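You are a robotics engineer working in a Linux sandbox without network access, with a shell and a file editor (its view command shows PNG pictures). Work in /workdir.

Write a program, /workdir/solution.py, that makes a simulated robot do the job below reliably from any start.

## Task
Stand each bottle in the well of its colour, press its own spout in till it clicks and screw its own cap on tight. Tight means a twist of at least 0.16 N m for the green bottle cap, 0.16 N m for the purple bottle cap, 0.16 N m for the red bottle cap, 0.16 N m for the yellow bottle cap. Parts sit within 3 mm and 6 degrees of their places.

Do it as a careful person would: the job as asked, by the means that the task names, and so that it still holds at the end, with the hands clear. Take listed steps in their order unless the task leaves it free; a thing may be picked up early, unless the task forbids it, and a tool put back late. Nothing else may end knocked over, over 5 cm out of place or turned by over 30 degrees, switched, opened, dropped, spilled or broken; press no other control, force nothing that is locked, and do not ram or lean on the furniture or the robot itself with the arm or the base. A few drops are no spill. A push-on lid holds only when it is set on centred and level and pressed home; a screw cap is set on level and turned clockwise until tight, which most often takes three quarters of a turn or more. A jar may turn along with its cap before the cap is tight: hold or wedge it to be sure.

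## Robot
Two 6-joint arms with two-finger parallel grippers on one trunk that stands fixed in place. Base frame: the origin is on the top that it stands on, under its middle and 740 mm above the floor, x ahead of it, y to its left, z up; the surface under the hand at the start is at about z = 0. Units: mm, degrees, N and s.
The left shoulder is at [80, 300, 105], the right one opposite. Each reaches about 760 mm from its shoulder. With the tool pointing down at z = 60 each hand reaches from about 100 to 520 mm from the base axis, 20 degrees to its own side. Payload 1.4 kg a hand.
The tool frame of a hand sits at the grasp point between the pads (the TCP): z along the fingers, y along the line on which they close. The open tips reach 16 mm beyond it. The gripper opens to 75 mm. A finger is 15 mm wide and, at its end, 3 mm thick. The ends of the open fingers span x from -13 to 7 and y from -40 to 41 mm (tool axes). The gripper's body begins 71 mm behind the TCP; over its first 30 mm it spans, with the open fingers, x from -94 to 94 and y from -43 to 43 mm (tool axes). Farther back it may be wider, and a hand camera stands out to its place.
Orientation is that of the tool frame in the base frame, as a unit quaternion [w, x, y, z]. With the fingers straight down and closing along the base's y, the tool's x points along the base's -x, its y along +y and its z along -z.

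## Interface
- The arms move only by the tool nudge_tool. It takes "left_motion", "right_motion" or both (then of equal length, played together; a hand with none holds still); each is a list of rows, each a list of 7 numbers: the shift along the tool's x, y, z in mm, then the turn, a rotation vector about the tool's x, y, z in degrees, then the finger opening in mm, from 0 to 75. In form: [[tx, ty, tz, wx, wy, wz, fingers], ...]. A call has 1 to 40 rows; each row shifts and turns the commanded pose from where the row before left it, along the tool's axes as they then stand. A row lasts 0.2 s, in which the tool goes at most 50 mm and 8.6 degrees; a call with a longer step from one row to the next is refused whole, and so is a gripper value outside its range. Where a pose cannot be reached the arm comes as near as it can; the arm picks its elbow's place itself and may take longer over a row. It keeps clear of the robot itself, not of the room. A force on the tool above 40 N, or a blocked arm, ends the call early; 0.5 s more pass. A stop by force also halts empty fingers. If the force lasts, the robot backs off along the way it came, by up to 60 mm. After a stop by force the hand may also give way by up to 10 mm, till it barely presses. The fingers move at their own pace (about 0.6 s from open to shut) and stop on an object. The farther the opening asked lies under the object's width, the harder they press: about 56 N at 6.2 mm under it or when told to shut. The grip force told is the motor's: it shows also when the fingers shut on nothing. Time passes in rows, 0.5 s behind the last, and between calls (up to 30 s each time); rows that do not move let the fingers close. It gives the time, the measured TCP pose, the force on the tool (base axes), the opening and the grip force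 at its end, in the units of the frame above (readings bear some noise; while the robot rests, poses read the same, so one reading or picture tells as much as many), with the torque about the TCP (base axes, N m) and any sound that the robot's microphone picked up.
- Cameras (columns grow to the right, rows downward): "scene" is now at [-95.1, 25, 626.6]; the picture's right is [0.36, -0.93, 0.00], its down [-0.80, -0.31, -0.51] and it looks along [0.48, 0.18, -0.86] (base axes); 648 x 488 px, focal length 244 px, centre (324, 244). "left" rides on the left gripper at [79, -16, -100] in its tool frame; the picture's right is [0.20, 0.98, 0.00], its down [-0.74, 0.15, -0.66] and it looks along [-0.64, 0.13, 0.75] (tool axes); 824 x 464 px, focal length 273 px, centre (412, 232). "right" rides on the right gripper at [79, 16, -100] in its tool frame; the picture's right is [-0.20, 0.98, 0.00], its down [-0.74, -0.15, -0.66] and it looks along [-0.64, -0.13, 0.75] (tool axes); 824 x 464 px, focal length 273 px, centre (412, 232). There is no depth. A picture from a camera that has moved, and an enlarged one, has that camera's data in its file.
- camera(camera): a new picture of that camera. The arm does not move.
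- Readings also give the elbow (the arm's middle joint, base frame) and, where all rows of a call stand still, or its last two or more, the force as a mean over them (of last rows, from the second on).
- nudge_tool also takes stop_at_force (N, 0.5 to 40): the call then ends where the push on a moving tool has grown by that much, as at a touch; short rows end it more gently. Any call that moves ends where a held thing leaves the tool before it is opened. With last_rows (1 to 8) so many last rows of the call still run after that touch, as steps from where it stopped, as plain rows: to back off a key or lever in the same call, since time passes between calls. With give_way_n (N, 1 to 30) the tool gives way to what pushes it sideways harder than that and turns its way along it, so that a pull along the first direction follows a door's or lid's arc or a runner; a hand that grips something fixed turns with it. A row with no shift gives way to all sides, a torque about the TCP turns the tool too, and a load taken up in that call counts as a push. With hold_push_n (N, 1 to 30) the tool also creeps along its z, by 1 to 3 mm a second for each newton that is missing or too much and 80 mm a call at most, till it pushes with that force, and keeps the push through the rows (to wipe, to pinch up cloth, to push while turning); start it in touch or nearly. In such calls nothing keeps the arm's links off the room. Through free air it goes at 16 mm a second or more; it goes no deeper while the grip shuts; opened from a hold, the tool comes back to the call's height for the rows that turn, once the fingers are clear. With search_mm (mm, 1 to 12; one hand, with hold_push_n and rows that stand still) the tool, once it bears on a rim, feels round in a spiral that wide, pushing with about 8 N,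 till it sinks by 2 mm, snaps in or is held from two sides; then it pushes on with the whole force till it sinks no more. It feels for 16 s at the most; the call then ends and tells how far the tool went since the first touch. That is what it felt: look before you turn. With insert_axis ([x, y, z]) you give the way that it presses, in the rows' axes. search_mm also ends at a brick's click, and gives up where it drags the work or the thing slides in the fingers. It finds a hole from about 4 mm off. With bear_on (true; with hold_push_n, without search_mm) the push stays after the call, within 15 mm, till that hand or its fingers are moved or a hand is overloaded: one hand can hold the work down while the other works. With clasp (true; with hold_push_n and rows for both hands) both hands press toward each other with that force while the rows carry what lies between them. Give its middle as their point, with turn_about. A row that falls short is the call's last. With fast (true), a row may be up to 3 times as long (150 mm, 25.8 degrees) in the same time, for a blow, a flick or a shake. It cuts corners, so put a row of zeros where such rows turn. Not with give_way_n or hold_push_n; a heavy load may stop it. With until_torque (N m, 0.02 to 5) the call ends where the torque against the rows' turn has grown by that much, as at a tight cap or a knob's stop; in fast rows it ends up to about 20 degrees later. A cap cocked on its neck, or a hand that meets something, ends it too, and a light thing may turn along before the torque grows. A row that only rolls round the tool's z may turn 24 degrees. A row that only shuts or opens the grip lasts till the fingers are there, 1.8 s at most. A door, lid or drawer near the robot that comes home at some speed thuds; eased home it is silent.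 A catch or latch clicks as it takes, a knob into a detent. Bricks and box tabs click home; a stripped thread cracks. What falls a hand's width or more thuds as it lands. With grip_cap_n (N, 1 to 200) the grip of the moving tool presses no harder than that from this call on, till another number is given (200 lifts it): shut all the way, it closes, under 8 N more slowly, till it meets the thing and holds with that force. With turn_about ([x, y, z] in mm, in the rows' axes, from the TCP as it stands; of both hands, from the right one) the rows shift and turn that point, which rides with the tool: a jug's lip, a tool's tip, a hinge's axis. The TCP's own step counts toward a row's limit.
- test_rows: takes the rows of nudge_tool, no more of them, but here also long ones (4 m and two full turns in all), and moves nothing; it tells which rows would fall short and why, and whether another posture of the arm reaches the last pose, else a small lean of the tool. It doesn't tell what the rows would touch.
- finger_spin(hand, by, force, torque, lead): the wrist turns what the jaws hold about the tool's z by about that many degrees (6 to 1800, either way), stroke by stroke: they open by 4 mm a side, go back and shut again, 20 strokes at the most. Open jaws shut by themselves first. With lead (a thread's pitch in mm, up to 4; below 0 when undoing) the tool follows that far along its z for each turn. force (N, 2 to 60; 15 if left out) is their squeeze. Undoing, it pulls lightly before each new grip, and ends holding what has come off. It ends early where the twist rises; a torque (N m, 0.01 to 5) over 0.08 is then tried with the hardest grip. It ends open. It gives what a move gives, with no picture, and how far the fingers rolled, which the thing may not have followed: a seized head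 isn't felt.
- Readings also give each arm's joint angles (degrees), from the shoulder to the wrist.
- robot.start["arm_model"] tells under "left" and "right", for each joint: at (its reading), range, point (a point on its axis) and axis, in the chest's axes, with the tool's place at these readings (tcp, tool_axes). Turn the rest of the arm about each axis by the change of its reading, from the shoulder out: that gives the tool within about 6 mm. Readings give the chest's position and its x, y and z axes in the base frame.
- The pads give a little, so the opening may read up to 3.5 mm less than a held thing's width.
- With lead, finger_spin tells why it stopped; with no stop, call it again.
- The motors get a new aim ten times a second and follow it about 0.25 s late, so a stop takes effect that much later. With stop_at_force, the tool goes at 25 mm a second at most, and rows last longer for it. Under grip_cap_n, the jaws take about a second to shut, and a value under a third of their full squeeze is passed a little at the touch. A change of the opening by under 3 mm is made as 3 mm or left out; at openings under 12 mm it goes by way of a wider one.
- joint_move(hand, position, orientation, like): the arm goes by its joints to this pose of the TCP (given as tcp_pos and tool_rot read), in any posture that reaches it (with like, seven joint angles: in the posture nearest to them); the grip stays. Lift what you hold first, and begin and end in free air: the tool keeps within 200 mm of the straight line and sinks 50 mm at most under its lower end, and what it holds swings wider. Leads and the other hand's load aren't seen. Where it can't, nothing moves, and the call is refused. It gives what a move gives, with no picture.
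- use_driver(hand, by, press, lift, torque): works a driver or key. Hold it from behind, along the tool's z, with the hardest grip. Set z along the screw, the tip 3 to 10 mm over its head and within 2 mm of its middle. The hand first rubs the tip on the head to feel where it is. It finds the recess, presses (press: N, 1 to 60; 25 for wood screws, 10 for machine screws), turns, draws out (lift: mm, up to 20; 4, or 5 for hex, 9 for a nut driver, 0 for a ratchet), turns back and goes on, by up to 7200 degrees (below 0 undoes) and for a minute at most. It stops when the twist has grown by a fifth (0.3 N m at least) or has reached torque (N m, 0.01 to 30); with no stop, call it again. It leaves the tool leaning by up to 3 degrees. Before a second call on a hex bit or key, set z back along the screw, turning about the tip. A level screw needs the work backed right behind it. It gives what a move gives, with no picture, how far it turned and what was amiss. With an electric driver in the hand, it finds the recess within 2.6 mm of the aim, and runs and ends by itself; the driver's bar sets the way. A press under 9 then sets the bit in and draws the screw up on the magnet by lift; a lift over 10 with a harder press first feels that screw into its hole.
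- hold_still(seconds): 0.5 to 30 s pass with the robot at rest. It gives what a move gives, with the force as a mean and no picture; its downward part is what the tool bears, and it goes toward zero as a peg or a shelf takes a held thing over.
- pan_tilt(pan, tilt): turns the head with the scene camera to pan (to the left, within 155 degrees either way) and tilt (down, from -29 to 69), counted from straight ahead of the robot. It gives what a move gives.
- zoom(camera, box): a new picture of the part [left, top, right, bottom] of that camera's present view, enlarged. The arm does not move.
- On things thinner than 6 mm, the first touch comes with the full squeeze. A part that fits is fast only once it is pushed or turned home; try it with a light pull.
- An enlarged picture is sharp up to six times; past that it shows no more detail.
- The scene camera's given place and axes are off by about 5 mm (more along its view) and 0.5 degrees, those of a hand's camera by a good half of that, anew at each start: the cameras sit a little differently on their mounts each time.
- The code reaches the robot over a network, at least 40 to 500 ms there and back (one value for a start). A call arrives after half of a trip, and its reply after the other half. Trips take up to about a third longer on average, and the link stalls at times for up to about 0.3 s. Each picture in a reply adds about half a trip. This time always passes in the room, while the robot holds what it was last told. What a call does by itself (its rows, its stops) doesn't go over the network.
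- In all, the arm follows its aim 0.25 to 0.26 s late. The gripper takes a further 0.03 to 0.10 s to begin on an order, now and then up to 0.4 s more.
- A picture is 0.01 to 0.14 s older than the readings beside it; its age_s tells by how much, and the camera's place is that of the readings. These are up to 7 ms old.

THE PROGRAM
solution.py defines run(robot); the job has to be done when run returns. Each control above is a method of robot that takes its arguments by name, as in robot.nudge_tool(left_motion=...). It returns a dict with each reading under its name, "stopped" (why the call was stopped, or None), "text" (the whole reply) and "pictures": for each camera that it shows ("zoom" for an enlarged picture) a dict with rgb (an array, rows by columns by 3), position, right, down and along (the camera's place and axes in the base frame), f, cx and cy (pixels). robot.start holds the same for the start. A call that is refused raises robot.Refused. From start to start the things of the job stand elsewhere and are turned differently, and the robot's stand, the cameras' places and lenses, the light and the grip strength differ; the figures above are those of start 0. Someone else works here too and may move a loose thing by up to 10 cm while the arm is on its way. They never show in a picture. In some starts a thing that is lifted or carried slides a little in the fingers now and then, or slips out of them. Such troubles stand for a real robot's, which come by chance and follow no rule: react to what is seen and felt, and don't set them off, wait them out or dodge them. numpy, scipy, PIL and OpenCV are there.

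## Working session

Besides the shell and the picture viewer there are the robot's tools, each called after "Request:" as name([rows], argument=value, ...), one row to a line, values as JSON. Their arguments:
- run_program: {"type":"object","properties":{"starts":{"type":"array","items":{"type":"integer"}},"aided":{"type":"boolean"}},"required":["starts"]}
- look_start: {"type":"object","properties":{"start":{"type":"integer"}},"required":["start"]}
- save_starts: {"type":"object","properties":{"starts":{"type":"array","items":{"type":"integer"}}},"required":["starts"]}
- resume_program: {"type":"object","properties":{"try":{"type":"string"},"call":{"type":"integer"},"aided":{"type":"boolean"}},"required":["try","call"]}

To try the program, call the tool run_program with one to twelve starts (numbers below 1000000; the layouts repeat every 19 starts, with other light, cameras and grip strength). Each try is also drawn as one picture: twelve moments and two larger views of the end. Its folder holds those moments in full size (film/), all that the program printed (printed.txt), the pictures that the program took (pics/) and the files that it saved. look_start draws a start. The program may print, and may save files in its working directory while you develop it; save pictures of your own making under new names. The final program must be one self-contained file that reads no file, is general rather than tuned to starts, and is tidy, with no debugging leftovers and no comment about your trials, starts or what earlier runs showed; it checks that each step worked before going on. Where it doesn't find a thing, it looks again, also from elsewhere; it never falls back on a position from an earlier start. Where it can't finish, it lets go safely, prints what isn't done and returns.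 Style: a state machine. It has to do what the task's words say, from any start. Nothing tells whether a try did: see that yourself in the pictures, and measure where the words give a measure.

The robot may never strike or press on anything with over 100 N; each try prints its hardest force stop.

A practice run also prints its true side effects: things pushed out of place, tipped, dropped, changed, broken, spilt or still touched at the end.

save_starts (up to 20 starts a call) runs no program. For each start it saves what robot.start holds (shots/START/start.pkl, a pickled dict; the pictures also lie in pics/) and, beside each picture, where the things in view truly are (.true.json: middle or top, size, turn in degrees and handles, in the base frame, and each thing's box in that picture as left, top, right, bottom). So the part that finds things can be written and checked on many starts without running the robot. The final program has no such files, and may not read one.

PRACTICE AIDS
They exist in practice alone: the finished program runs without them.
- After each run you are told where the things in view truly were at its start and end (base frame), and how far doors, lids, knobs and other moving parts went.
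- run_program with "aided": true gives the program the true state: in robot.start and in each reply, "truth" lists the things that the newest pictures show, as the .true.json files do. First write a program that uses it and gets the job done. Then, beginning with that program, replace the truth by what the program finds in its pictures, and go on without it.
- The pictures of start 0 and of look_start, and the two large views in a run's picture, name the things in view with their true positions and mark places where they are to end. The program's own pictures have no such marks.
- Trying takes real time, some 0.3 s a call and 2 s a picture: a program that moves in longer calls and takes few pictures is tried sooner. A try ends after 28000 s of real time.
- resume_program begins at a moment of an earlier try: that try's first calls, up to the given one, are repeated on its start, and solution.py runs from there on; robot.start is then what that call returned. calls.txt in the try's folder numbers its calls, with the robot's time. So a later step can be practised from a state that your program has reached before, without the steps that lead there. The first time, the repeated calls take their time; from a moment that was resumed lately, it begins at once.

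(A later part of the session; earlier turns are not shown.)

```bash
cd /workdir && cat src/70_job*
```

```text
# ---------------------------------------------------------------- the job

SCENE_DOUBT = np.diag([4, 4, 7, 0.5, 0.5, 0.5])**2
GRIPPED = np.array([2, 0.5, 2, 1, 1.5, 1])
SLID = np.array([4, 0.6, 4, 2, 8, 2])
SWINGS_IN_HAND = np.vstack([turn(Y, range(-60, 61, 20)), turn(Z, (-24, -12, 12, 24))])
PADS, MOST_SLIDE = np.array([1, 0, 8]), 17                      # slid farther, a part would have left the pads
PECKS = (0, -2.5, 2.5, 0, -4.5, 4.5, -1.5, 1.5, -6.5)           # a camera judges distance least well
PRESS_FORCES = (14, 19, 24, 29, 34)
FULL_GRIP = 200                 # N; as hard as the fingers can
LIGHT_GRIP = 4                  # N; lifted with this, a part tilts square instead of jamming on the table
SCREW_GRIP = 30                 # N; with this the fingers slip before the thread can come to harm
SNUG, TIGHT = 0.09, 0.28        # N m beyond what a loose cap takes; the job asks for 0.16
NEAR_SIGHT = 330.0              # beyond this the head's camera places a part better than a hand's
MOST_TROUBLES = 40


class Job:
    """A state machine: each state is a method that returns the next state."""

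    def __init__(self, robot):
        self.robot = robot
        self.world = World()
        self.arms = [Arm(robot, side) for side in ('left', 'right')]
        self.planner = Planner(self.world, self.arms)
        self.head = camera_pose(robot.start['pictures']['scene'])
        self.head_mount = np.eye(4)                             # how far its camera is from that
        self.white = white_of(robot.start['pictures']['scene']['rgb'])
        self.move = None                                        # what a hand is busy with
        self.part = None                                        # set on its bottle, and not yet fast
        self.spin = np.eye(4)                                   # how the held part is to be turned
        self.troubles = 0

    def run(self):
        state = self.fold
        while state:
            state = self.step(state)

    def step(self, state):
        try:
            return state()
        except Exception as trouble:
            print(f'{state.__name__}: {trouble}')
            self.troubles += 1
            return self.recover if self.troubles < MOST_TROUBLES + 8 else self.report

    # ------------------------------------------------------------ looking and travelling

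    def scene_view(self, picture):
        view = View(picture, self.white, camera_pose(picture) @ self.head_mount)
        for arm in self.arms:
            boxes = [apply(at, grid(*np.outer(half, [-1, 1]))) for at, half, _ in arm.solids(arm.q)]
            view.wipe(view.labels, [(boxes, DARK | PLAIN)], np.eye(4), 10)
        return view

    def scan(self):
        """Searches all that the head's camera sees, in nine enlarged parts."""
        width, height = self.robot.start['pictures']['scene']['rgb'].shape[1::-1]
        boxes = [[left, top, left + width // 3, top + height // 3 + 1]
                 for top in (0, height // 3, height - height // 3 - 1) for left in range(0, width, width // 3)]
        view = self.scene_view(stitch([self.robot.zoom(camera='scene', box=box)['pictures']['zoom'] for box in boxes]))
        first = self.world.rack.pose is None
        self.world.find_fixtures(view)
        if self.world.rack.pose is not None:
            if not first:
                view.pose = self.world.sight(view, SCENE_DOUBT).camera
            self.world.update(view)
            if first:
                self.head_mount = inv(view.pose) @ self.world.sight(view, SCENE_DOUBT, np.inf, LEVEL).camera

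    def lookouts(self, arm, points, count, least_dip=38):
        """Postures to look from; they keep above any bottle that may stand there unseen."""
        unseen = any(thing.kind == 'bottle' for thing in self.world.missing())
        return lookouts(self.planner.space(arm), points, NECK_TOP + 15 if unseen else 35, count, least_dip)

    def vantages(self):
        """Looks from one place after another: from the hands, past the arms, with the head turned."""
        for arm in self.planner.able:
            points = apply(self.world.rack.pose, grid([-420, -210, 0, 210, 420], [-190, 0, 190], [0]))
            nearer = points[points[:, Y] * arm.sign > -60]
            for point in sorted(nearer, key=lambda point: norm(point - arm.base[:3, 3])):
                postures = self.lookouts(arm, [point], 1500)
                if len(postures):
                    self.travel(arm, min(postures, key=lambda q: norm(q - arm.q)))
                    yield self.look(arm)
            self.park(arm)
        for arm in self.arms:
            self.travel(arm, arm.first_q)
        yield self.scan()
        pan, pitch = self.robot.start['head pan, tilt']
        for arm, aside in zip(self.arms, (45, -45)):
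            self.park(arm)
            self.robot.pan_tilt(pan=pan + aside, tilt=pitch)
            self.scan()
            self.robot.pan_tilt(pan=pan, tilt=pitch)
            yield

    def glance(self):
        """Checks with the head's camera that the loose parts are still where they were."""
        points = [thing.middle for thing in self.world.things()]
        view = self.scene_view(take_picture(self.robot, 'scene', self.head, points, 110))
        view.pose = self.world.sight(view, SCENE_DOUBT / 9).camera
        self.world.update(view)

    def look(self, arm, points=None, margin=0.0, doubted=None):
        """Takes a picture from the hand, and learns from it where the hand and the parts are."""
        arm.forget_posture()
        view = arm.view(points, margin)
        if all(part.held is None for part in self.world.parts.values()):
            self.world.update(view, doubted, NEAR_SIGHT)
        fit = self.world.sight(view, arm.camera_doubt(arm.q)[1], NEAR_SIGHT)
        arm.learn(fit)
        view.pose = fit.camera
        return view

    def travel(self, arm, goal, load=None, gaps=(25, 14, 8, 3)):
        space = self.planner.space(arm, load=load, now=True)
        for gap in gaps:
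            path = space.route(goal, arm.width if load else max(arm.width, arm.opening), gap)
            if path is not None:
                return arm.follow(path)
        raise Trouble(f'the {arm.side} arm has no free way')

    def park(self, arm):
        arm.parking = self.planner.parking(arm)
        if not arm.parked:
            self.travel(arm, arm.parking)

    # ------------------------------------------------------------ states

    def fold(self):
        """Draws both arms back, out of the head camera's view."""
        for arm in self.arms:
            arm.follow([np.append(arm.q[0], FOLDED[1:]), arm.parking])
        return self.survey

    def survey(self):
        self.scan()
        return self.choose if all(thing.colour for thing in self.world.missing()) else self.search

    def search(self):
        self.move = None
        for thing in self.world.missing():
            thing.searches += bool(self.planner.able) or not thing.colour
        for _ in self.vantages():
            if not self.world.missing():
                break
        return self.choose

    def choose(self):
        """Draws the arms back, looks over the table and decides what comes next."""
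        self.move = None
        for arm in self.arms:
            self.park(arm)
        parts = self.world.due()
        if not parts or self.troubles >= MOST_TROUBLES:
            return self.report
        if self.world.rack.pose is None:
            return self.search if self.world.rack.searches < 2 else self.report
        self.glance()
        if any(not arm.calibrated and arm.calibrations < 2 for arm in self.arms):
            return self.calibrate
        if not self.planner.able:
            return self.report
        if any(thing.searches < (3 if thing in parts else 1) for thing in self.world.missing()):
            return self.search
        parts = [part for part in parts if part.pose is not None]
        for part in parts:
            if part.placed:
                part.tries += 1
                self.part = part
                return self.press if part.kind == 'spout' else self.screw
        self.move = self.planner.choose(parts)
        if not self.move:
            for part in parts:
                part.tries += 2
                part.forget()
            raise Trouble('no way to take the ' + ' or the '.join(part.name for part in parts))
        self.move.part.tries += 1
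        return self.approach

    def calibrate(self):
        """Looks at the rack from several postures, to learn an arm's errors."""
        arm = min((arm for arm in self.arms if not arm.calibrated), key=lambda arm: arm.calibrations)
        arm.calibrations += 1
        rack = self.world.rack
        postures = self.lookouts(arm, apply(rack.pose, grid([-60, 0, 60], [0], [20])), 8000)
        learnt = 0
        for choice in np.array_split(postures, 10) if len(postures) >= 10 else ():
            best = max(choice[:30], key=lambda q: np.linalg.slogdet(arm.camera_doubt(q)[1])[1] * bool(learnt)
                       - norm(q - arm.q) / 100)
            self.travel(arm, best, gaps=(30, 20))
            if not arm.mount_known:
                arm.find_mount()
            arm.forget_posture()
            view, doubt = arm.view(apply(rack.pose, rack.shape.pieces[0]), 60), arm.camera_doubt(arm.q)[1]
            first = likely_step(view, [thing for thing in self.world.things() if thing is not self.world.leaflet], doubt)
            fit = Fit(view, [(rack, rack.pose, FIXED)], doubt, (6, 4, 3, 2, 1, 1), first)
            if arm.mount_known and fit.agreement[0] > 0.35:
                arm.learn(fit)
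                learnt += 1
                view.pose = fit.camera
                self.world.update(view, within=NEAR_SIGHT)
                if learnt == 6:
                    arm.calibrated = True
                    return self.choose
        raise Trouble(f'the {arm.side} camera does not make out the rack')

    def replan(self):
        """Plans the move again with what the hand has seen. Gives how far its tool turned, if it still works."""
        old = self.move
        self.move = None if old.part.pose is None else self.planner.revised(old)
        return self.move and norm(untwist(inv(old.tool) @ self.move.tool)[3:])

    def approach(self):
        """Goes above the part and looks at it, first from farther off."""
        arm, part = self.move.arm, self.move.part
        arm.grip(OPEN)
        far = np.vstack([arm.joints(raised(self.move.tool, np.array([90, 75, 60]), back)) for back in (0.5, 1, 1.5)])
        far = far[(self.planner.space(arm).gaps(far, OPEN) > 10) & (far[:, 2] > STRETCHED) & arm.sees(far, part.middle)]
        if not len(far):
            far = self.lookouts(arm, [part.middle], 12000, 20)
            far = far[np.argsort(norm((far - arm.joints(self.move.tool)) * JOINT_TRAVEL))]
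        if len(far):
            self.travel(arm, far[0])
            self.look(arm, doubted=part)
            if self.replan() is None:
                return self.choose
        for _ in range(3):
            arm.grip(self.move.opening)
            self.travel(arm, arm.joints(raised(self.move.tool, RISES[-1], 0.5)))
            self.look(arm, part.middle, part.shape.height / 2 + 35, doubted=part)
            turned = self.replan()
            if turned is None:
                return self.choose
            if turned < 8:
                return self.grasp
        raise Trouble(f'the {part.name} keeps moving')

    def grasp(self):
        arm, part, tool, hold = self.move.arm, self.move.part, self.move.tool, self.move.hold
        arm.grip(self.move.opening)
        for rise, tolerance in ((RISES[-1], 1.5), (RISES[-2], 0.8), (5, 1.0), (0, 1.0)):
            arm.slide(raised(tool, rise, 0.5))
            arm.settle(raised(tool, rise, 0.5), tolerance, 4)
        arm.grip(0, grip_cap_n=LIGHT_GRIP if hold.roll else FULL_GRIP)
        held = shift(*(inv(arm.pose) @ tool)[:3, 3] * [1, 0, 1]) @ hold.held
        if hold.roll:
            arm.slide(raised(tool, RISES[-2], 0.5))
            arm.grip(0, grip_cap_n=FULL_GRIP)
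        if not -4 < arm.width - hold.width < 2.5:
            raise Trouble(f'the fingers closed to {arm.width} mm on the {part.name}')
        part.held = held
        arm.slide(raised(tool, RISES[-1], 0.5))
        self.feel(arm, part, first=True)
        return self.carry

    def holding(self):
        return self.move.part.held is not None and self.move.arm.width > self.move.hold.width - 6

    def check_grip(self):
        if not self.holding():
            raise Trouble(f'the {self.move.part.name} has slipped out')

    def feel(self, arm, part, first=False):
        """Finds how the part sits in the fingers, taking it to have slid only if that shows clearly.

        Seen end on, its sides mirror the room, and its distance from the camera always shows only faintly.
        """
        self.check_grip()
        view = arm.view(apply(arm.pose @ part.held, np.vstack(part.shape.pieces)), 12)
        part.pose = arm.pose @ part.held
        self.world.mask_nearer(view, part)
        view.pose = arm.mount
        line = apply(part.held, part.shape.middle) - arm.mount[:3, 3]
        line /= norm(line)
        fits = [Fit(view, [(part, part.held, GRIPPED)], reaches=(2, 1.5, 1, 0.6))]
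        for along in (0, -7, 7) if abs(line @ part.held[:3, Z]) < 0.8 else ():
            fits.append(Fit(view, [(part, part.held @ shift(z=along), SLID)], reaches=(5, 3, 2, 1, 0.6)))
        plain = max(fit.agreement[0] for fit in fits)
        if plain < (0.5 if part.kind == 'bottle' else 0.22):
            swung = [Fit(view, [(part, swing @ part.held @ shift(z=along), SLID)], reaches=(5, 3, 2, 1, 0.6))
                     for swing in SWINGS_IN_HAND for along in (0, -7, 7)]
            fits += [fit for fit in swung if fit.agreement[0] > max(0.45, plain + 0.2)]
        fits[1:] = [fit for fit in fits[1:] if norm(apply(fit.poses[0] @ inv(part.held), PADS) - PADS) < MOST_SLIDE]
        best = max(fits, key=lambda fit: fit.agreement[0] + 0.13 * (fit is fits[0]))
        if best.agreement[0] > 0.2:
            farther = line * (line @ apply(best.poses[0] - part.held, part.shape.middle))
            doubt = 0 if best is not fits[0] else 0.5 if first else 1
            part.held = shift(*-doubt * farther) @ best.poses[0]
        part.pose = arm.pose @ part.held

    def carry(self):
        move, arm, part = self.move, self.move.arm, self.move.part
        hold = Hold(move.hold.width, inv(part.held), move.hold.spins)
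        goal, rise = self.world.seat(part), WAY_IN[part.kind] + 12
        costs, openings = self.planner.seat_costs(arm, part, [hold])
        if move.goal is not None or move.troubles or np.isinf(costs.min()):
            move.goal, move.drop = self.planner.unloading(move, hold)
            goal, rise = shift(z=move.drop) @ move.goal, 25
            costs, openings = hold_costs(self.planner.space(arm), goal, [hold])
        self.spin = turn(Z, hold.spins[costs.argmin()])
        move.opening = openings.flat[costs.argmin()] or move.opening
        self.travel(arm, arm.joints(shift(z=rise) @ goal @ self.spin @ inv(part.held)), part)
        return self.fit if move.goal is None else self.lay_down

    def let_go(self):
        arm, part = self.move.arm, self.move.part
        self.check_grip()
        arm.relax()
        part.pose, part.held = arm.pose @ part.held, None
        arm.grip(self.move.opening)
        arm.lift()

    def lay_down(self):
        arm, part = self.move.arm, self.move.part
        self.feel(arm, part)
        tool = shift(z=self.move.drop) @ self.move.goal @ self.spin @ inv(part.held)
        for rise in (6, -1):
            arm.slide(shift(z=rise) @ tool)
            arm.settle(shift(z=rise) @ tool, 1.2, 3)
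        self.let_go()
        part.pose = self.move.goal @ self.spin
        self.look(arm, doubted=part)
        return self.choose

    def over_seat(self, rise, ahead=0.0, aside=0.0):
        """The tool's pose with the held part above its place; `ahead` is along the camera's view."""
        part = self.move.part
        pose = shift(z=rise) @ self.world.seat(part) @ self.spin @ inv(part.held)
        across = pose[:3, Y] * [1, 1, 0]
        return shift(*(np.multiply.outer(ahead, np.cross(across, [0, 0, 1])) + np.multiply.outer(aside, across)).T) @ pose

    def lower(self, ahead):
        """Lowers the held part, with a wiggle wherever it is held up. Says whether it got home."""
        arm, home = self.move.arm, HOME[self.move.part.kind]

        def height():
            return (arm.pose - self.over_seat(0))[Z, 3]

        for _ in range(7):
            goal = max(height() - 12, -5)
            arm.slide(self.over_seat(goal, ahead), 3)
            before = height()
            print('  in', ahead, goal, (arm.pose - self.over_seat(0))[:3, 3].round(1), arm.reply[arm.side + '_force'])
            if before > goal + 4 and before > home:
                angle, size = np.arange(30) * np.pi / 3.5, 6 * np.sin(np.linspace(0.3, 3.1, 30))
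                path = self.over_seat(before - 4, ahead + size * np.sin(angle), size * np.cos(angle))
                arm.move(arm.joints(path) + arm.bias + arm.lead_for(arm.q, [0, 0, -0.7]))
                print('  wiggled', (arm.pose - self.over_seat(0))[:3, 3].round(1), arm.reply[arm.side + '_force'])
            if height() <= 4 or height() > max(before - 2.5, goal + 4):
                break
        return height() <= home

    def fit(self):
        """Sets the held part in its place, trying a little nearer and farther if need be."""
        arm, part = self.move.arm, self.move.part
        hover = WAY_IN[part.kind] + 4
        for each in self.arms:
            each.heard = ''
        for attempt, ahead in enumerate(PECKS):
            for rise in (hover + 6, hover) if attempt % 3 == 0 else ():
                arm.slide(self.over_seat(rise))
                arm.settle(self.over_seat(rise), 1.5, 3)
                self.look(arm)
                if rise > hover:
                    self.feel(arm, part)
            arm.slide(self.over_seat(hover, ahead))
            arm.settle(self.over_seat(hover, ahead), 0.6, 4)
            if self.lower(ahead):
                break
        else:
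            raise Trouble(f'the {part.name} does not go in')
        arm.slide(self.over_seat(-6, ahead), 3)
        print('  home', (arm.pose - self.over_seat(0))[:3, 3].round(1), arm.reply[arm.side + '_force'])
        self.let_go()
        self.world.place(part, self.spin)
        if self.inspect(arm, part) > 6 and part.kind == 'bottle':
            part.forget()
            raise Trouble(f'the {part.name} is not down in its well')
        self.part, part.done = part, part.kind == 'bottle'
        return {'bottle': self.choose, 'spout': self.press, 'cap': self.screw}[part.kind]

    def inspect(self, arm, part):
        """Checks that a part is at its place, and gives its height above where it is to end."""
        view = self.look(arm, part.middle, 70)
        self.world.mask_nearer(view, part)
        fit = Fit(view, [(part, part.pose, ON_BOTTLE)], reaches=(6, 4, 2, 1, 0.6))
        met, bare = probe_shares(view, view.labels, part, fit.poses[0])
        height = (fit.poses[0] - self.world.seat(part))[Z, 3] + RESTS_AT[part.kind] - ENDS_AT[part.kind]
        print('  inspect', part.name, round(met, 2), round(bare, 2), round(fit.agreement[0], 2), round(height, 1))
        if met < 0.2 < bare or fit.agreement[0] < 0.15 and bare > 0.3:
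            part.forget()
            raise Trouble(f'the {part.name} is not at its place')
        return height

    def come_over(self, move):
        """Brings the hand over a part that sits at its place, and gives the tool's pose on it."""
        if not move:
            raise Trouble(f'the {self.part.name} is out of reach from above')
        self.move, arm, part = move, move.arm, move.part
        on_part = inv(part.pose) @ move.tool
        self.park(self.planner.other(arm))
        arm.grip(move.opening)
        self.travel(arm, arm.joints(shift(z=22) @ move.tool))
        self.look(arm)
        self.inspect(arm, part)
        return part.pose @ on_part

    def press(self):
        """Presses on the spout's flange with the fingertips, harder each time, till it clicks."""
        tool = self.come_over(self.planner.pressing(self.part))
        arm, spout = self.move.arm, self.part
        for rise in (16, 4):
            arm.slide(shift(z=rise) @ tool)
            arm.settle(shift(z=rise) @ tool, 0.7)
        arm.slide(shift(z=-2) @ tool, 3)
        q = arm.q
        for force in PRESS_FORCES:
            if not arm.command(arm.rows_through([q + arm.lead_for(q, [0, 0, -force])] * 3, 12)) or 'snap' in arm.heard:
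                break
        print('  press', force, arm.reply[arm.side + '_mean force'], (arm.pose - tool)[:3, 3])
        arm.relax()
        arm.lift()
        spout.done = any('snap' in each.heard for each in self.arms)
        self.inspect(arm, spout)
        if not spout.done:
            raise Trouble(f'the {spout.name} did not click')
        return self.choose

    def screw(self):
        """Turns the cap in strokes; once it feels snug, in small steps until the twist shows it tight."""
        tool = self.come_over(self.planner.screwing(self.part))
        arm, cap, stroke = self.move.arm, self.part, self.move.stroke
        arm.slide(tool)
        arm.settle(tool, 1, 3)
        on_cap, bias, twists = inv(cap.pose) @ tool, arm.bias, [0.05]

        def angle_now():
            return np.degrees(np.arctan2(*(inv(cap.pose) @ arm.pose @ inv(on_cap))[X, [Y, X]]))

        def swing(end, sink, opening, **options):
            start = (angle_now() + 90) % 360 - 90
            angles = np.concatenate([np.linspace(start, end, int(abs(end - start) / 7) + 2), [end] * 3])
            return arm.command(arm.joints(cap.pose @ turn(Z, -angles) @ shift(z=-sink) @ on_cap) + bias, opening, **options)

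        snug, twist_felt, turned = False, 0.0, 0
        while turned < 1800 and twist_felt < TIGHT:
            sink = min(PITCH * turned / 360, RESTS_AT['cap'] - ENDS_AT['cap'] - 2)
            swing(0, sink, self.move.opening)
            arm.grip(0, grip_cap_n=SCREW_GRIP)
            if arm.width < self.move.hold.width - 5:
                cap.forget()
                raise Trouble(f'the fingers missed the {cap.name}')
            loose = np.clip(np.median(twists), 0.03, 0.1)
            for angle in range(5, min(stroke, 60) + 1, 5) if snug else ():
                swing(angle, sink + 3, 0)
                twist_felt = arm.twist_about(cap.middle) - loose
                print('  step', angle, round(twist_felt, 2))
                if twist_felt >= TIGHT:
                    break
            else:
                snug = not swing(stroke, sink + 3, 0, until_torque=0.2)
                if not snug:
                    twists.append(arm.twist_about(cap.middle))
                    snug = twists[-1] - loose > SNUG
            turned += stroke
            print('  twist', turned, round(angle_now()), round(twists[-1], 2), arm.width, snug)
            arm.grip(self.move.opening)
        arm.lift()
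        cap.pose = self.world.seat(cap) @ shift(z=-5)
        height = self.inspect(arm, cap)
        if twist_felt < TIGHT or height > 3:
            raise Trouble(f'the {cap.name} is not home: {height:.0f} mm high, {twist_felt:.2f} N m')
        cap.done = True
        return self.choose

    def recover(self):
        """After a step that went wrong: lifts the hand clear. What it still holds is laid down, or else put back."""
        if not self.move:
            return self.choose
        move, arm, part = self.move, self.move.arm, self.move.part
        move.troubles += 1
        self.planner.failed.append(move)
        if self.holding() and move.troubles < 3:
            if move.troubles == 1:
                arm.lift()
            else:
                move.goal = None
            return self.carry
        if self.holding() and move.troubles == 3:
            self.travel(arm, arm.joints(raised(move.tool, RISES[-1], 0.5)), part)
            arm.slide(move.tool)
        if part.held is not None:
            part.forget()
        self.move = None
        arm.grip(min(max(arm.width + 8, move.opening), OPEN))
        arm.lift()
        self.look(arm)
        return self.choose

    def report(self):
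        left = [part.name for part in self.world.parts.values() if not part.done]
        print('Not done: ' + ', '.join(left) if left else 'All bottles stand in their wells, with spouts in and caps tight.')


def run(robot):
    Job(robot).run()
```

```bash
cd /workdir && cat src/60_planner*
```

```text
# ---------------------------------------------------------------- planning

FAR = 40.0                      # clearances are not told apart beyond this
OWN_GAP = 10.0                  # the robot keeps this far from itself
INWARD = 97.0                   # swung farther in, an arm is shut in behind the head's mast
JOINT_TRAVEL = np.array([6, 5, 4, 3, 2.5, 1.2])                 # rough mm for each degree


def hand_spheres(sign, opening):
    """Spheres (x, y, z, radius) that cover a hand, in the tool's frame."""
    spheres = []
    for z in (14.6, 10, 4, -4, -14, -26, -40, -56):
        radius = np.interp(z, (-56, -15, 16), (13, 5, 1.3))
        edge = -4.3 - 0.907 * (16 - z) if z > -50 else -98
        spheres += [[x, side * (opening / 2 + radius), z, radius] for side in (1, -1)
                    for x in np.linspace(edge + 1.3 * radius, 7 - radius, 3 + (z < -20))]
    spheres += [[x, y, -76, 14] for x in (-84, -58, -32, -5) for y in (-38, 0, 38)]
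    spheres += [[x, -sign * y, -107, 12] for x, y in ((10, 6), (35, 10), (60, 14))]
    camera = shift(87, -sign * 17, -109) @ turn(Z, -11.5 * sign) @ turn(Y, -41)
    spheres += [[*corner, 6.5] for corner in apply(camera, grid(*[[-7, 7]] * 3))]
    return np.array(spheres + [[-44, 0, -108, 36], [-44, 0, -160, 40]])


LINK_SPHERES = (np.array([[0, 0, 160, 45], [0, 0, 210, 50], [0, 0, 264, 62]]),
                np.array([[60, 0, 55, 42], [125, 0, 60, 38], [185, 0, 60, 38]]),
                np.array([[0, 0, 0, 45], [74, 0, 50, 40]]))


def robot_solids():
    solids = [solid(58, 58, 0, 50, 58), solid(32, 32, 0, 700, 32)]
    for y in (300, -300):
        solids += [solid(42, 105, 0, 22, 0, shift(60, y)), solid(60, 60, 0, 140, 60, shift(65, y))]
    return solids


def skin(shape):
    """Points all over a part, as spheres without size."""
    points = [apply(at, prism(half[0], half[1], corner, -half[2] * share, half[2] * share)[3::6])
              for at, half, corner in shape.solids for share in ((1, 0.33) if half[2] > 15 else (1,))]
    return np.insert(np.vstack(points), 3, 0, 1)


class Space:
    """The room that one arm has to move in, with a part in its hand or not."""

    def __init__(self, world, arm, other_arm, changes=None, load=None):
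        """`changes` gives other poses for some things, or None to leave them out."""
        self.arm, self.load = arm, load
        self.solids = [(at, np.add(half, OWN_GAP), corner + OWN_GAP) for at, half, corner in robot_solids() + other_arm]
        for thing in world.things():
            pose = (changes or {}).get(thing, thing.pose)
            if pose is not None and thing.held is None:
                self.solids += [(pose @ at, half, corner) for at, half, corner in thing.shape.solids]
        if world.rack.pose is not None:
            self.solids.append(solid(2000, 200, 0, 2000, 0, world.rack.pose @ shift(y=-WALL - 200)))

    def distances(self, centres, radii):
        """From each sphere to the nearest solid."""
        points, radii = centres.reshape(-1, 3), np.broadcast_to(radii, centres.shape[:-1]).ravel()
        gaps = np.full(len(points), FAR)
        low, high = (points - radii[:, None] - FAR).T.copy(), (points + radii[:, None] + FAR).T.copy()
        for at, half, corner in self.solids:
            extent = np.abs(at[:3, :3]) @ half
            near = np.flatnonzero(low[Z] < at[Z, 3] + extent[Z])
            for axis in (X, Y):
                near = near[(low[axis, near] < at[axis, 3] + extent[axis]) & (high[axis, near] > at[axis, 3] - extent[axis])]
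            if len(near):
                over = np.abs((points[near] - at[:3, 3]) @ at[:3, :3]) - half
                flat = over[:, :2] + corner
                aside = norm(np.maximum(flat, 0)) + np.minimum(flat.max(1), 0) - corner
                gap = np.hypot(np.maximum(aside, 0), np.maximum(over[:, 2], 0)) + np.minimum(np.maximum(aside, over[:, 2]), 0)
                gaps[near] = np.minimum(gaps[near], gap - radii[near])
        return gaps.reshape(centres.shape[:-1])

    def clearances(self, q, opening):
        """For each posture, the gap to the things and the robot itself, and the gap to the table."""
        frames = self.arm.frames(q)
        hand = hand_spheres(self.arm.sign, opening)
        if self.load is not None:
            points = skin(self.load.shape)
            hand = np.vstack([hand, np.column_stack([apply(self.load.held, points[:, :3]), points[:, 3]])])
        spheres = (*LINK_SPHERES, hand)
        centres = np.concatenate([apply(frame, group[:, :3]) for frame, group in zip(frames, spheres)], 1)
        radii = np.vstack(spheres)[:, 3]
        beside = apply(inv(frames[0]) @ frames[3], hand[:, :3])
        beside[..., Z] -= np.clip(beside[..., Z], 0, 264)
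        own = (norm(beside) - hand[:, 3] - 45 - OWN_GAP).min(1)
        return np.minimum(self.distances(centres, radii).min(1), own), (centres[..., Z] - radii).min(1)

    def gaps(self, q, opening):
        """For each posture, the least gap; far below 0 where it isn't allowed at all."""
        gaps = np.full(len(q), -99.0)
        allowed = joint_reserve(q) > -1
        if self.load is not None and self.load.kind == 'bottle':
            allowed[allowed] = tilt(self.arm.tool(q[allowed]) @ self.load.held) < max(16, tilt(self.load.pose) + 5)
        if allowed.any():
            gaps[allowed] = np.minimum(*self.clearances(q[allowed], opening))
        return gaps

    def route(self, goal, opening, gap):
        """Joint-space corners of a free way to the goal, or None. Near its ends the gap may be less."""
        ends = np.array([np.clip(self.arm.q, LOWEST, HIGHEST), goal])
        end_gaps, end_places = self.gaps(ends, opening), self.arm.tool(ends)[:, :3, 3]
        if end_gaps[1] < 0:
            return None

        def free(q):
            away = norm(self.arm.tool(q)[:, None, :3, 3] - end_places)
            return self.gaps(q, opening) >= np.minimum(gap, (end_gaps - 1 + 0.15 * away).min(1))

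        def joined(a, b):
            return free(np.linspace(a, b, int(norm((b - a) * JOINT_TRAVEL) / 10) + 3)).all()

        if joined(*ends):
            return ends[1:]
        for count in (60, 150, 300):
            shares = np.clip(RNG.uniform(-0.3, 1.3, (12 * count, 1)), 0, 1)
            spread = RNG.uniform(0.1, 1, shares.shape) * [14, 18, 22, 28, 22, 30] * (count / 60)**0.4
            nodes = ends[0] + shares * (ends[1] - ends[0])
            nodes[::4, 1:5] = FOLDED[1:5]
            nodes += spread * (RNG.normal(size=spread.shape) - [0, 0.4, 0, 0, 0, 0])
            nodes = np.vstack([ends, nodes[free(nodes)][:count]])
            lengths = norm((nodes[:, None] - nodes) * JOINT_TRAVEL) + 25
            checked = set()
            for _ in range(2 * count):
                distance, before = dijkstra(lengths, indices=0, return_predecessors=True)
                if np.isinf(distance[1]):
                    break
                way = [1]
                while way[0]:
                    way.insert(0, before[way[0]])
                for a, b in zip(way, way[1:]):
                    if (a, b) not in checked and not joined(nodes[a], nodes[b]):
                        lengths[a, b] = lengths[b, a] = np.inf
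                        break
                    checked.add((a, b))
                else:
                    return nodes[way[1:]]
        return None


class Hold:
    """A way to hold a part: the tool's pose in the part's frame, at each spin that comes to the same.

    The hand may come to it rolled; the part then tilts into the hold as the fingers close.
    """

    def __init__(self, width, tool, spins, cost=0.0, skew_cost=1 / 8, roll=0.0):
        self.width, self.spins, self.cost, self.skew_cost, self.roll = width, spins, cost, skew_cost, roll
        self.held, self.tools = inv(tool), turn(Z, spins) @ tool @ turn(Z, roll)


def pinch(height, depth, lean, across=1.0):
    """The fingers close on a part's axis at a height, `depth` along them. A lean above 0 puts the camera low."""
    return shift(z=height) @ turn(Y, 180 - lean) @ shift(-across, 0, -depth)


def end_pinches(length, depth, across=1.0):
    return [shift(z=length / 2) @ turn(X, way) @ shift(-across, 0, -depth) for way in (90, -90)]


ANY_SPIN, SQUARE_SPINS = np.arange(0, 360, 15), np.arange(0, 360, 90)
# Rolled to one side, the camera clears the table with the hand nearly level, which reaches farthest.
FAR_REACHES = ((82, 70, 0), (82, 77, 0), (85, 80.6, 0), (85, 84.3, 18), (85, 84.3, -18), (85, 86.8, 25), (85, 86.8, -25))
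FLAT_LEANS = np.array([-155, -150, -145, -140, -130, 130, 140, 145, 150, 155])

# Holds with which a part can be fitted, and further ones that serve only to lay it elsewhere.
HOLDS = {
    'bottle': [Hold(36, pinch(57, 0, lean, -2), SQUARE_SPINS, abs(lean - 25) / 30) for lean in range(-90, 91, 10)]
    + [Hold(21.5, turn(Z, spin) @ pinch(81, 9, lean), SQUARE_SPINS, 3 + abs(lean - 30) / 40)
       for lean in range(10, 91, 10) for spin in range(0, 90, 15)]
    + [Hold(36, pinch(50, 6, lean), SQUARE_SPINS, 4.5) for lean in range(-90, 91, 10) if abs(lean) > 20],
    'spout': [Hold(20.4, pinch(15.5, 10, lean), ANY_SPIN, abs(lean - 65) / 25) for lean in range(0, 121, 10)]
    + [Hold(20.4, pinch(max(15.5, 9.2 - 0.14 * lean), 10, lean), ANY_SPIN, 2.5 + abs(lean + 55) / 20)
       for lean in range(-70, 0, 10)],
    'cap': [Hold(32, pinch(height, 5, lean), ANY_SPIN, cost + min(abs(lean - 60), 45 + abs(lean + 55)) / 30, skew_cost)
            for height, cost, skew_cost in ((29, 0, 1 / 2), (24, 0.3, 1 / 6)) for lean in range(-120, 121, 10)]}
SPARE_HOLDS = {
    'bottle': [Hold(21.5, turn(Z, spin) @ pinch(height, depth, lean), SQUARE_SPINS, cost, roll=roll)
               for height, lean, roll in FAR_REACHES for depth, cost in ((10, 4), (12, 5.5), (14, 8.5), (16, 14))
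               for spin in range(0, 90, 6)]
    + [Hold(36, pinch(height, depth, lean), SQUARE_SPINS, 5) for height, depth in ((15, 8), (35, 8), (58, 12))
       for lean in range(-165, 166, 15) if abs(lean) > 10],
    'spout': [Hold(20.4, pinch(14.5, depth, lean), ANY_SPIN, depth / 4)
              for lean in (*FLAT_LEANS, *(FLAT_LEANS + 180), -115, -95, -80) for depth in (11, 15)]
    + [Hold(10, pinch(21.5, 15, lean), ANY_SPIN, 4) for lean in range(-30, 31, 15)]
    + [Hold(13.5, pinch(4, 12, lean), ANY_SPIN, 5) for lean in range(-150, 151, 15) if abs(lean) > 50]
    + [Hold(32, tool, ANY_SPIN, 5) for depth in (10, 14) for tool in end_pinches(32, depth)],
    'cap': [Hold(32, pinch(height, depth, lean), ANY_SPIN, depth - 8) for lean in (*FLAT_LEANS, *(FLAT_LEANS + 180))
            for height, depth in ((3, 14), (7, 11), (22, 11), (37, 11), (41, 14))]
    + [Hold(44, turn(Z, spin) @ tool, ANY_SPIN, 3 + depth / 6 + across / 5, depth / 100)
       for depth, across in ((5, 1), (12, 1), (18, 1), (16, 7), (22, 7), (16, 11), (22, 11))
       for tool in end_pinches(44, depth, across) for spin in (0, 5, 10)]}
PRESS_HOLDS = [Hold(0, pinch(18.8, 16, lean, 3), ANY_SPIN, abs(lean - 10) / 5) for lean in range(5, 36, 5)]
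SCREW_HOLDS = [Hold(32, pinch(28, 4, lean), ANY_SPIN, abs(lean - 15) / 10) for lean in range(10, 41, 5)]
RISES = np.array([0, 8, 20, 35])
SKEWS = np.array([0, -12, 12, -24, 24])                         # a part turns square as the fingers close


def hold_costs(space, poses, holds, rises=RISES, back=0.5, spares=(14, 7), most_roll=35):
    """What each hold costs at each spin, for a part at these poses, and the opening to come with."""
    tools = poses[..., None, None, :, :] @ np.array([hold.tools for hold in holds])
    roll = np.degrees(np.arcsin(np.minimum(np.abs(tools[..., Z, Y]), 1)))
    q = np.full(roll.shape + (len(rises), 6), np.nan)
    level = (roll < most_roll) & (tools[..., Z, Z] < 0.3)
    q[level] = space.arm.joints(raised(tools[level][:, None], rises, back))
    reserve = joint_reserve(q).min(-1)
    widths = np.array([[hold.width] for hold in holds]) + 0 * roll
    costs, openings = np.full(roll.shape, np.inf), np.zeros(roll.shape)
    for width in np.unique(widths):
        for spare in spares:
            rest = (widths == width) & (reserve > 0.5) & (costs > 3)
            if rest.any():
                gap, table = (gaps.reshape(-1, len(rises)).min(1)
                              for gaps in space.clearances(q[rest].reshape(-1, 6), width + spare))
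                cost = np.where((gap > 0) & (table > 0.5), 12 / spare + 8 * np.exp(-np.abs(gap) / 4), np.inf)
                openings[rest] = np.where(cost < costs[rest], width + spare, openings[rest])
                costs[rest] = np.minimum(cost, costs[rest])
    swing, yaw, wring = (q[..., 0, joint] for joint in (0, 4, 5))
    strain = (yaw / 70)**2 + (wring / 130)**2 + np.maximum(STRETCHED + 3 - q[..., 2].min(-1), 0) / 3
    strain += np.clip(-space.arm.sign * swing - INWARD, 0, 15)
    return costs + 3 * np.exp(-np.maximum(reserve, 0) / 4) + roll / 8 + np.nan_to_num(strain), openings


def lookouts(space, points, height, count, least_dip):
    """Free postures, all above a height, in which the hand's camera looks down on one of the points."""
    around = turn(Z, RNG.uniform(0, 360, count)) @ turn(X, 90 + RNG.uniform(least_dip, 90, count))
    around = around @ turn(Z, RNG.uniform(0, 360, count))
    aside = turn(X, RNG.uniform(-28, -10, count)) @ turn(Y, RNG.uniform(-20, 20, count))
    cameras = shift(*RNG.choice(points, count).T) @ around @ shift(z=-RNG.uniform(150, 330, count)) @ aside
    q = space.arm.joints(cameras @ inv(space.arm.mount))
    q = q[(joint_reserve(q) > 3) & (space.arm.sign * q[:, 0] > -INWARD)]
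    return q[(np.transpose(space.clearances(q, OPEN)) > (35, height)).all(1)] if len(q) else q


class Move:
    """A part's way in one hand: how it is taken, and where it is set down."""

    def __init__(self, cost, part, arm, hold, tool, opening):
        self.cost, self.part, self.arm, self.hold, self.tool, self.opening = cost, part, arm, hold, tool, opening
        self.origin, self.goal = part.pose, None                # no goal stands for the part's own place
        self.drop = 0                                           # how far above its goal it is let go
        self.troubles = 0


def cheapest(moves):
    return min((move for move in moves if move and move.cost < np.inf), key=lambda move: move.cost, default=None)


class Planner:
    """Chooses what to move next, with which arm and hold."""

    def __init__(self, world, arms):
        self.world, self.arms = world, arms
        self.failed = []                                        # moves that did not work out

    @property
    def able(self):
        return [arm for arm in self.arms if arm.calibrated]

    def other(self, arm):
        return self.arms[1 - self.arms.index(arm)]

    def space(self, arm, changes=None, load=None, now=False):
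        """The arm's room, with the other arm where it is now or else parked."""
        other = self.other(arm)
        return Space(self.world, arm, other.solids(other.q if now else other.parking), changes, load)

    def parking(self, arm):
        """The folded posture farthest out that leaves enough room."""
        return arm.parkings[np.minimum(self.space(arm).gaps(arm.parkings, OPEN), 15).argmax()]

    def filled_rack(self):
        return {bottle: self.world.seat(bottle) for bottle in self.world.of_kind('bottle') if not bottle.placed}

    def picks(self, arm, part, holds, changes=None, skews=SKEWS[:1], like=None):
        """The best way to take the part with each of the holds; one like a given move is preferred."""
        changes = changes or {}
        poses = shift(*part.middle) @ turn(Z, skews) @ shift(*-part.middle) @ part.pose
        costs, openings = hold_costs(self.space(arm, {**changes, part: None}), poses[:1], holds)
        if len(skews) > 1:
            more = hold_costs(self.space(arm, changes), poses[1:], holds, spares=(16, 24))
            askew = np.outer(np.abs(skews[1:]), [hold.skew_cost for hold in holds])[..., None]
            costs, openings = np.vstack([costs, more[0] + askew]), np.vstack([openings, more[1]])
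        tools = poses[:, None, None] @ np.array([hold.tools for hold in holds])
        for move in self.failed:
            if move.part is part and move.arm is arm:
                costs += 3 * (norm((tools - move.tool)[..., :3, :3]).max(-1) < 0.3) * (norm(tools[..., :3, 3] - move.tool[:3, 3]) < 15)
        if like:
            costs += np.minimum(8 * norm((tools - like.tool)[..., :3, :3]).max(-1), 2)
        moves = []
        for i, hold in enumerate(holds):
            skew, spin = np.unravel_index(costs[:, i].argmin(), costs[:, i].shape)
            moves.append(Move(costs[skew, i, spin] + hold.cost, part, arm, hold, tools[skew, i, spin], openings[skew, i, spin]))
        return moves

    def any_picks(self, part, changes=None):
        """Ways to take the part at all, the best first."""
        moves = []
        for holds, skews in ((HOLDS[part.kind], SKEWS[:1]), (HOLDS[part.kind] + SPARE_HOLDS[part.kind], SKEWS)):
            if not moves or moves[0].cost > 6:
                moves = sorted((move for arm in self.able for move in self.picks(arm, part, holds, changes, skews)
                                if move.cost < np.inf), key=lambda move: move.cost)
        return moves

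    def seat_costs(self, arm, part, holds, changes=None):
        """What it costs to fit the part with each hold at each spin, and the opening to leave with."""
        rises = np.linspace(0, WAY_IN[part.kind] + 12, 5)
        return hold_costs(self.space(arm, {**(changes or {}), part: None}), self.world.seat(part), holds, rises, 0)

    def direct(self, part, like=None):
        """The best move that brings the part straight to its place."""
        if self.world.in_the_way(part):
            return None
        holds, moves = HOLDS[part.kind], []
        for arm in [like.arm] if like else self.able:
            seat_costs = self.seat_costs(arm, part, holds)[0].min(1)
            holds_left = [hold for hold, cost in zip(holds, seat_costs) if cost < np.inf]
            if holds_left:
                for move, cost in zip(self.picks(arm, part, holds_left, skews=SKEWS[:3], like=like), seat_costs[seat_costs < np.inf]):
                    move.cost += cost
                    moves.append(move)
        return cheapest(moves)

    def spots(self, part):
        """Free poses on the table to lay a part down in, each with the cost of fitting it from there."""
        places = self.world.rack.pose @ shift(*RNG.uniform((-280, -200), (280, 200), (1200, 2)).T)
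        changes = {part: None}
        room = self.space(self.arms[0], changes).distances(places[:, :3, 3] + [0, 0, 15], 45)
        poses = places[np.argsort(-np.minimum(room, 20), kind='stable')[:min(400, (room > 0).sum())]]
        unusual = 0.6 * (tilt(part.pose) > 45) if part.kind == 'bottle' else 0.15
        rests = RNG.choice(part.shape.rests[:2], len(poses), p=(1 - unusual, unusual))
        poses = poses @ turn(Z, RNG.choice(ANY_SPIN, len(poses))) @ rests
        changes = {**self.filled_rack(), part: None}
        costs = 25 + norm(poses[:, :2, 3] - self.world.rack.pose[:2, 3] / 2) / 30
        for arm in self.able:
            holds = HOLDS[part.kind]
            seat_costs = self.seat_costs(arm, part, holds, changes)[0].min(1) + [hold.cost for hold in holds]
            best = [i for i in np.argsort(seat_costs)[:10] if seat_costs[i] < np.inf]
            if best:
                picks = hold_costs(self.space(arm, changes), poses, [holds[i] for i in best], spares=(14,), most_roll=10)[0]
                costs = np.minimum(costs, (picks.min(2) + seat_costs[best]).min(1))
        return poses, costs + 2 * (part.kind == 'spout') * (tilt(poses) < 1)

    def best_spot(self, arm, part, hold, spots):
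        poses, costs = spots
        costs = costs + hold_costs(self.space(arm, {part: None}), poses, [hold], spares=(10,), most_roll=27)[0].min((1, 2))
        return costs.min(), poses[costs.argmin()]

    def unloading(self, move, hold):
        """Where to lay down a part as it is truly held, and from how high: as planned, else elsewhere."""
        choices = [] if move.goal is None else [(move.goal[None], np.zeros(1))]
        choices.append(self.spots(move.part))
        for drop in range(0, 16, 3):
            for poses, costs in choices:
                cost, pose = self.best_spot(move.arm, move.part, hold, (shift(z=drop) @ poses, costs))
                if cost < np.inf:
                    return shift(z=-drop) @ pose, drop
        return move.origin, 0

    def staged(self, part):
        """The best move that lays the part down where it is easier to take."""
        moves = self.any_picks(part)
        moves = moves[:6] + moves[6::max(1, len(moves) // 8)]
        spots = moves and self.spots(part)
        for move in moves:
            cost, move.goal = self.best_spot(move.arm, part, move.hold, spots)
            move.cost += cost
        return cheapest(moves)

    def revised(self, old):
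        """The move planned again, for the same hand, with its part where it is now."""
        if old.goal is None:
            return self.direct(old.part, old)
        move = cheapest(self.picks(old.arm, old.part, [old.hold], skews=SKEWS, like=old))
        if move and move.cost < 14:
            move.goal = old.goal
        else:
            move = self.staged(old.part)
        return move if move and move.arm is old.arm else None

    def hopeful(self, part):
        """A move for a part that seems just out of reach, if it were nearer. The hand's look will tell."""
        if self.any_picks(part):
            return None
        pose = part.pose
        way = min(((arm.base - pose)[:2, 3] for arm in self.able), key=norm)
        part.pose = shift(*12 * way / norm(way)) @ pose
        move, part.pose = self.staged(part), pose
        return move

    def pressing(self, spout):
        """The best way to come down on a spout's flange from above."""
        moves = []
        for arm in self.able:
            costs, _ = hold_costs(self.space(arm, {spout: None}), spout.pose, PRESS_HOLDS, RISES[:3], 0, (13,))
            for hold, row in zip(PRESS_HOLDS, costs):
                moves.append(Move(row.min() + hold.cost + arm.parked, spout, arm, hold,
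                                  spout.pose @ hold.tools[row.argmin()], 13))
        return cheapest(moves)

    def screwing(self, cap):
        """The best way to turn a cap in strokes; the move's tool is at the start of one."""
        moves = []
        for arm in self.able:
            costs, _ = hold_costs(self.space(arm, {cap: None}), cap.pose, SCREW_HOLDS, np.array([-10, 6, 22]), 0, (12,))
            for steps in (2, 3, 4, 6, 8, 10, 12):
                worst = np.max([np.roll(costs, step, 1) for step in range(steps + 1)], 0)
                for hold, row in zip(SCREW_HOLDS, worst):
                    moves.append(Move(row.min() + hold.cost + arm.parked + 24 / steps, cap, arm, hold,
                                      cap.pose @ hold.tools[row.argmin()], 44))
                    moves[-1].stroke = steps * ANY_SPIN[1]
        return cheapest(moves)

    def hemmed_in(self, part):
        """Whether the part will be much harder to take once the bottles stand in the rack."""
        later = cheapest(self.any_picks(part, self.filled_rack()))
        if later and later.cost < 7:
            return False
        now = cheapest(self.any_picks(part))
        return now and (not later or later.cost > now.cost + 2)

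    def choose(self, parts):
        """The next move toward fitting one of these parts, or None."""
        loose = [part for part in self.world.parts.values() if part.pose is not None and part.pending and not part.placed]
        for part in loose if parts[0].kind == 'bottle' else ():
            if part.kind != 'bottle' and self.hemmed_in(part) and (move := self.staged(part)):
                return move
        move = cheapest(self.direct(part) for part in parts)
        if move and move.cost < 18:
            return move
        for part in parts:
            staged = None if self.world.in_the_way(part) else self.staged(part)
            if staged and (not move or part is move.part and staged.cost < move.cost):
                return staged
        if move:
            return move
        places = np.array([part.middle for part in parts] + [self.world.seat(part)[:3, 3] for part in parts])
        distances = {other: norm((places - other.middle)[:, :2]).min() for other in loose if other.tries < 3}
        blockers = [other for other in sorted(distances, key=distances.get) if distances[other] < 110]
        return next(filter(None, map(self.staged, blockers)), None) or next(filter(None, map(self.hopeful, parts)), None)
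```

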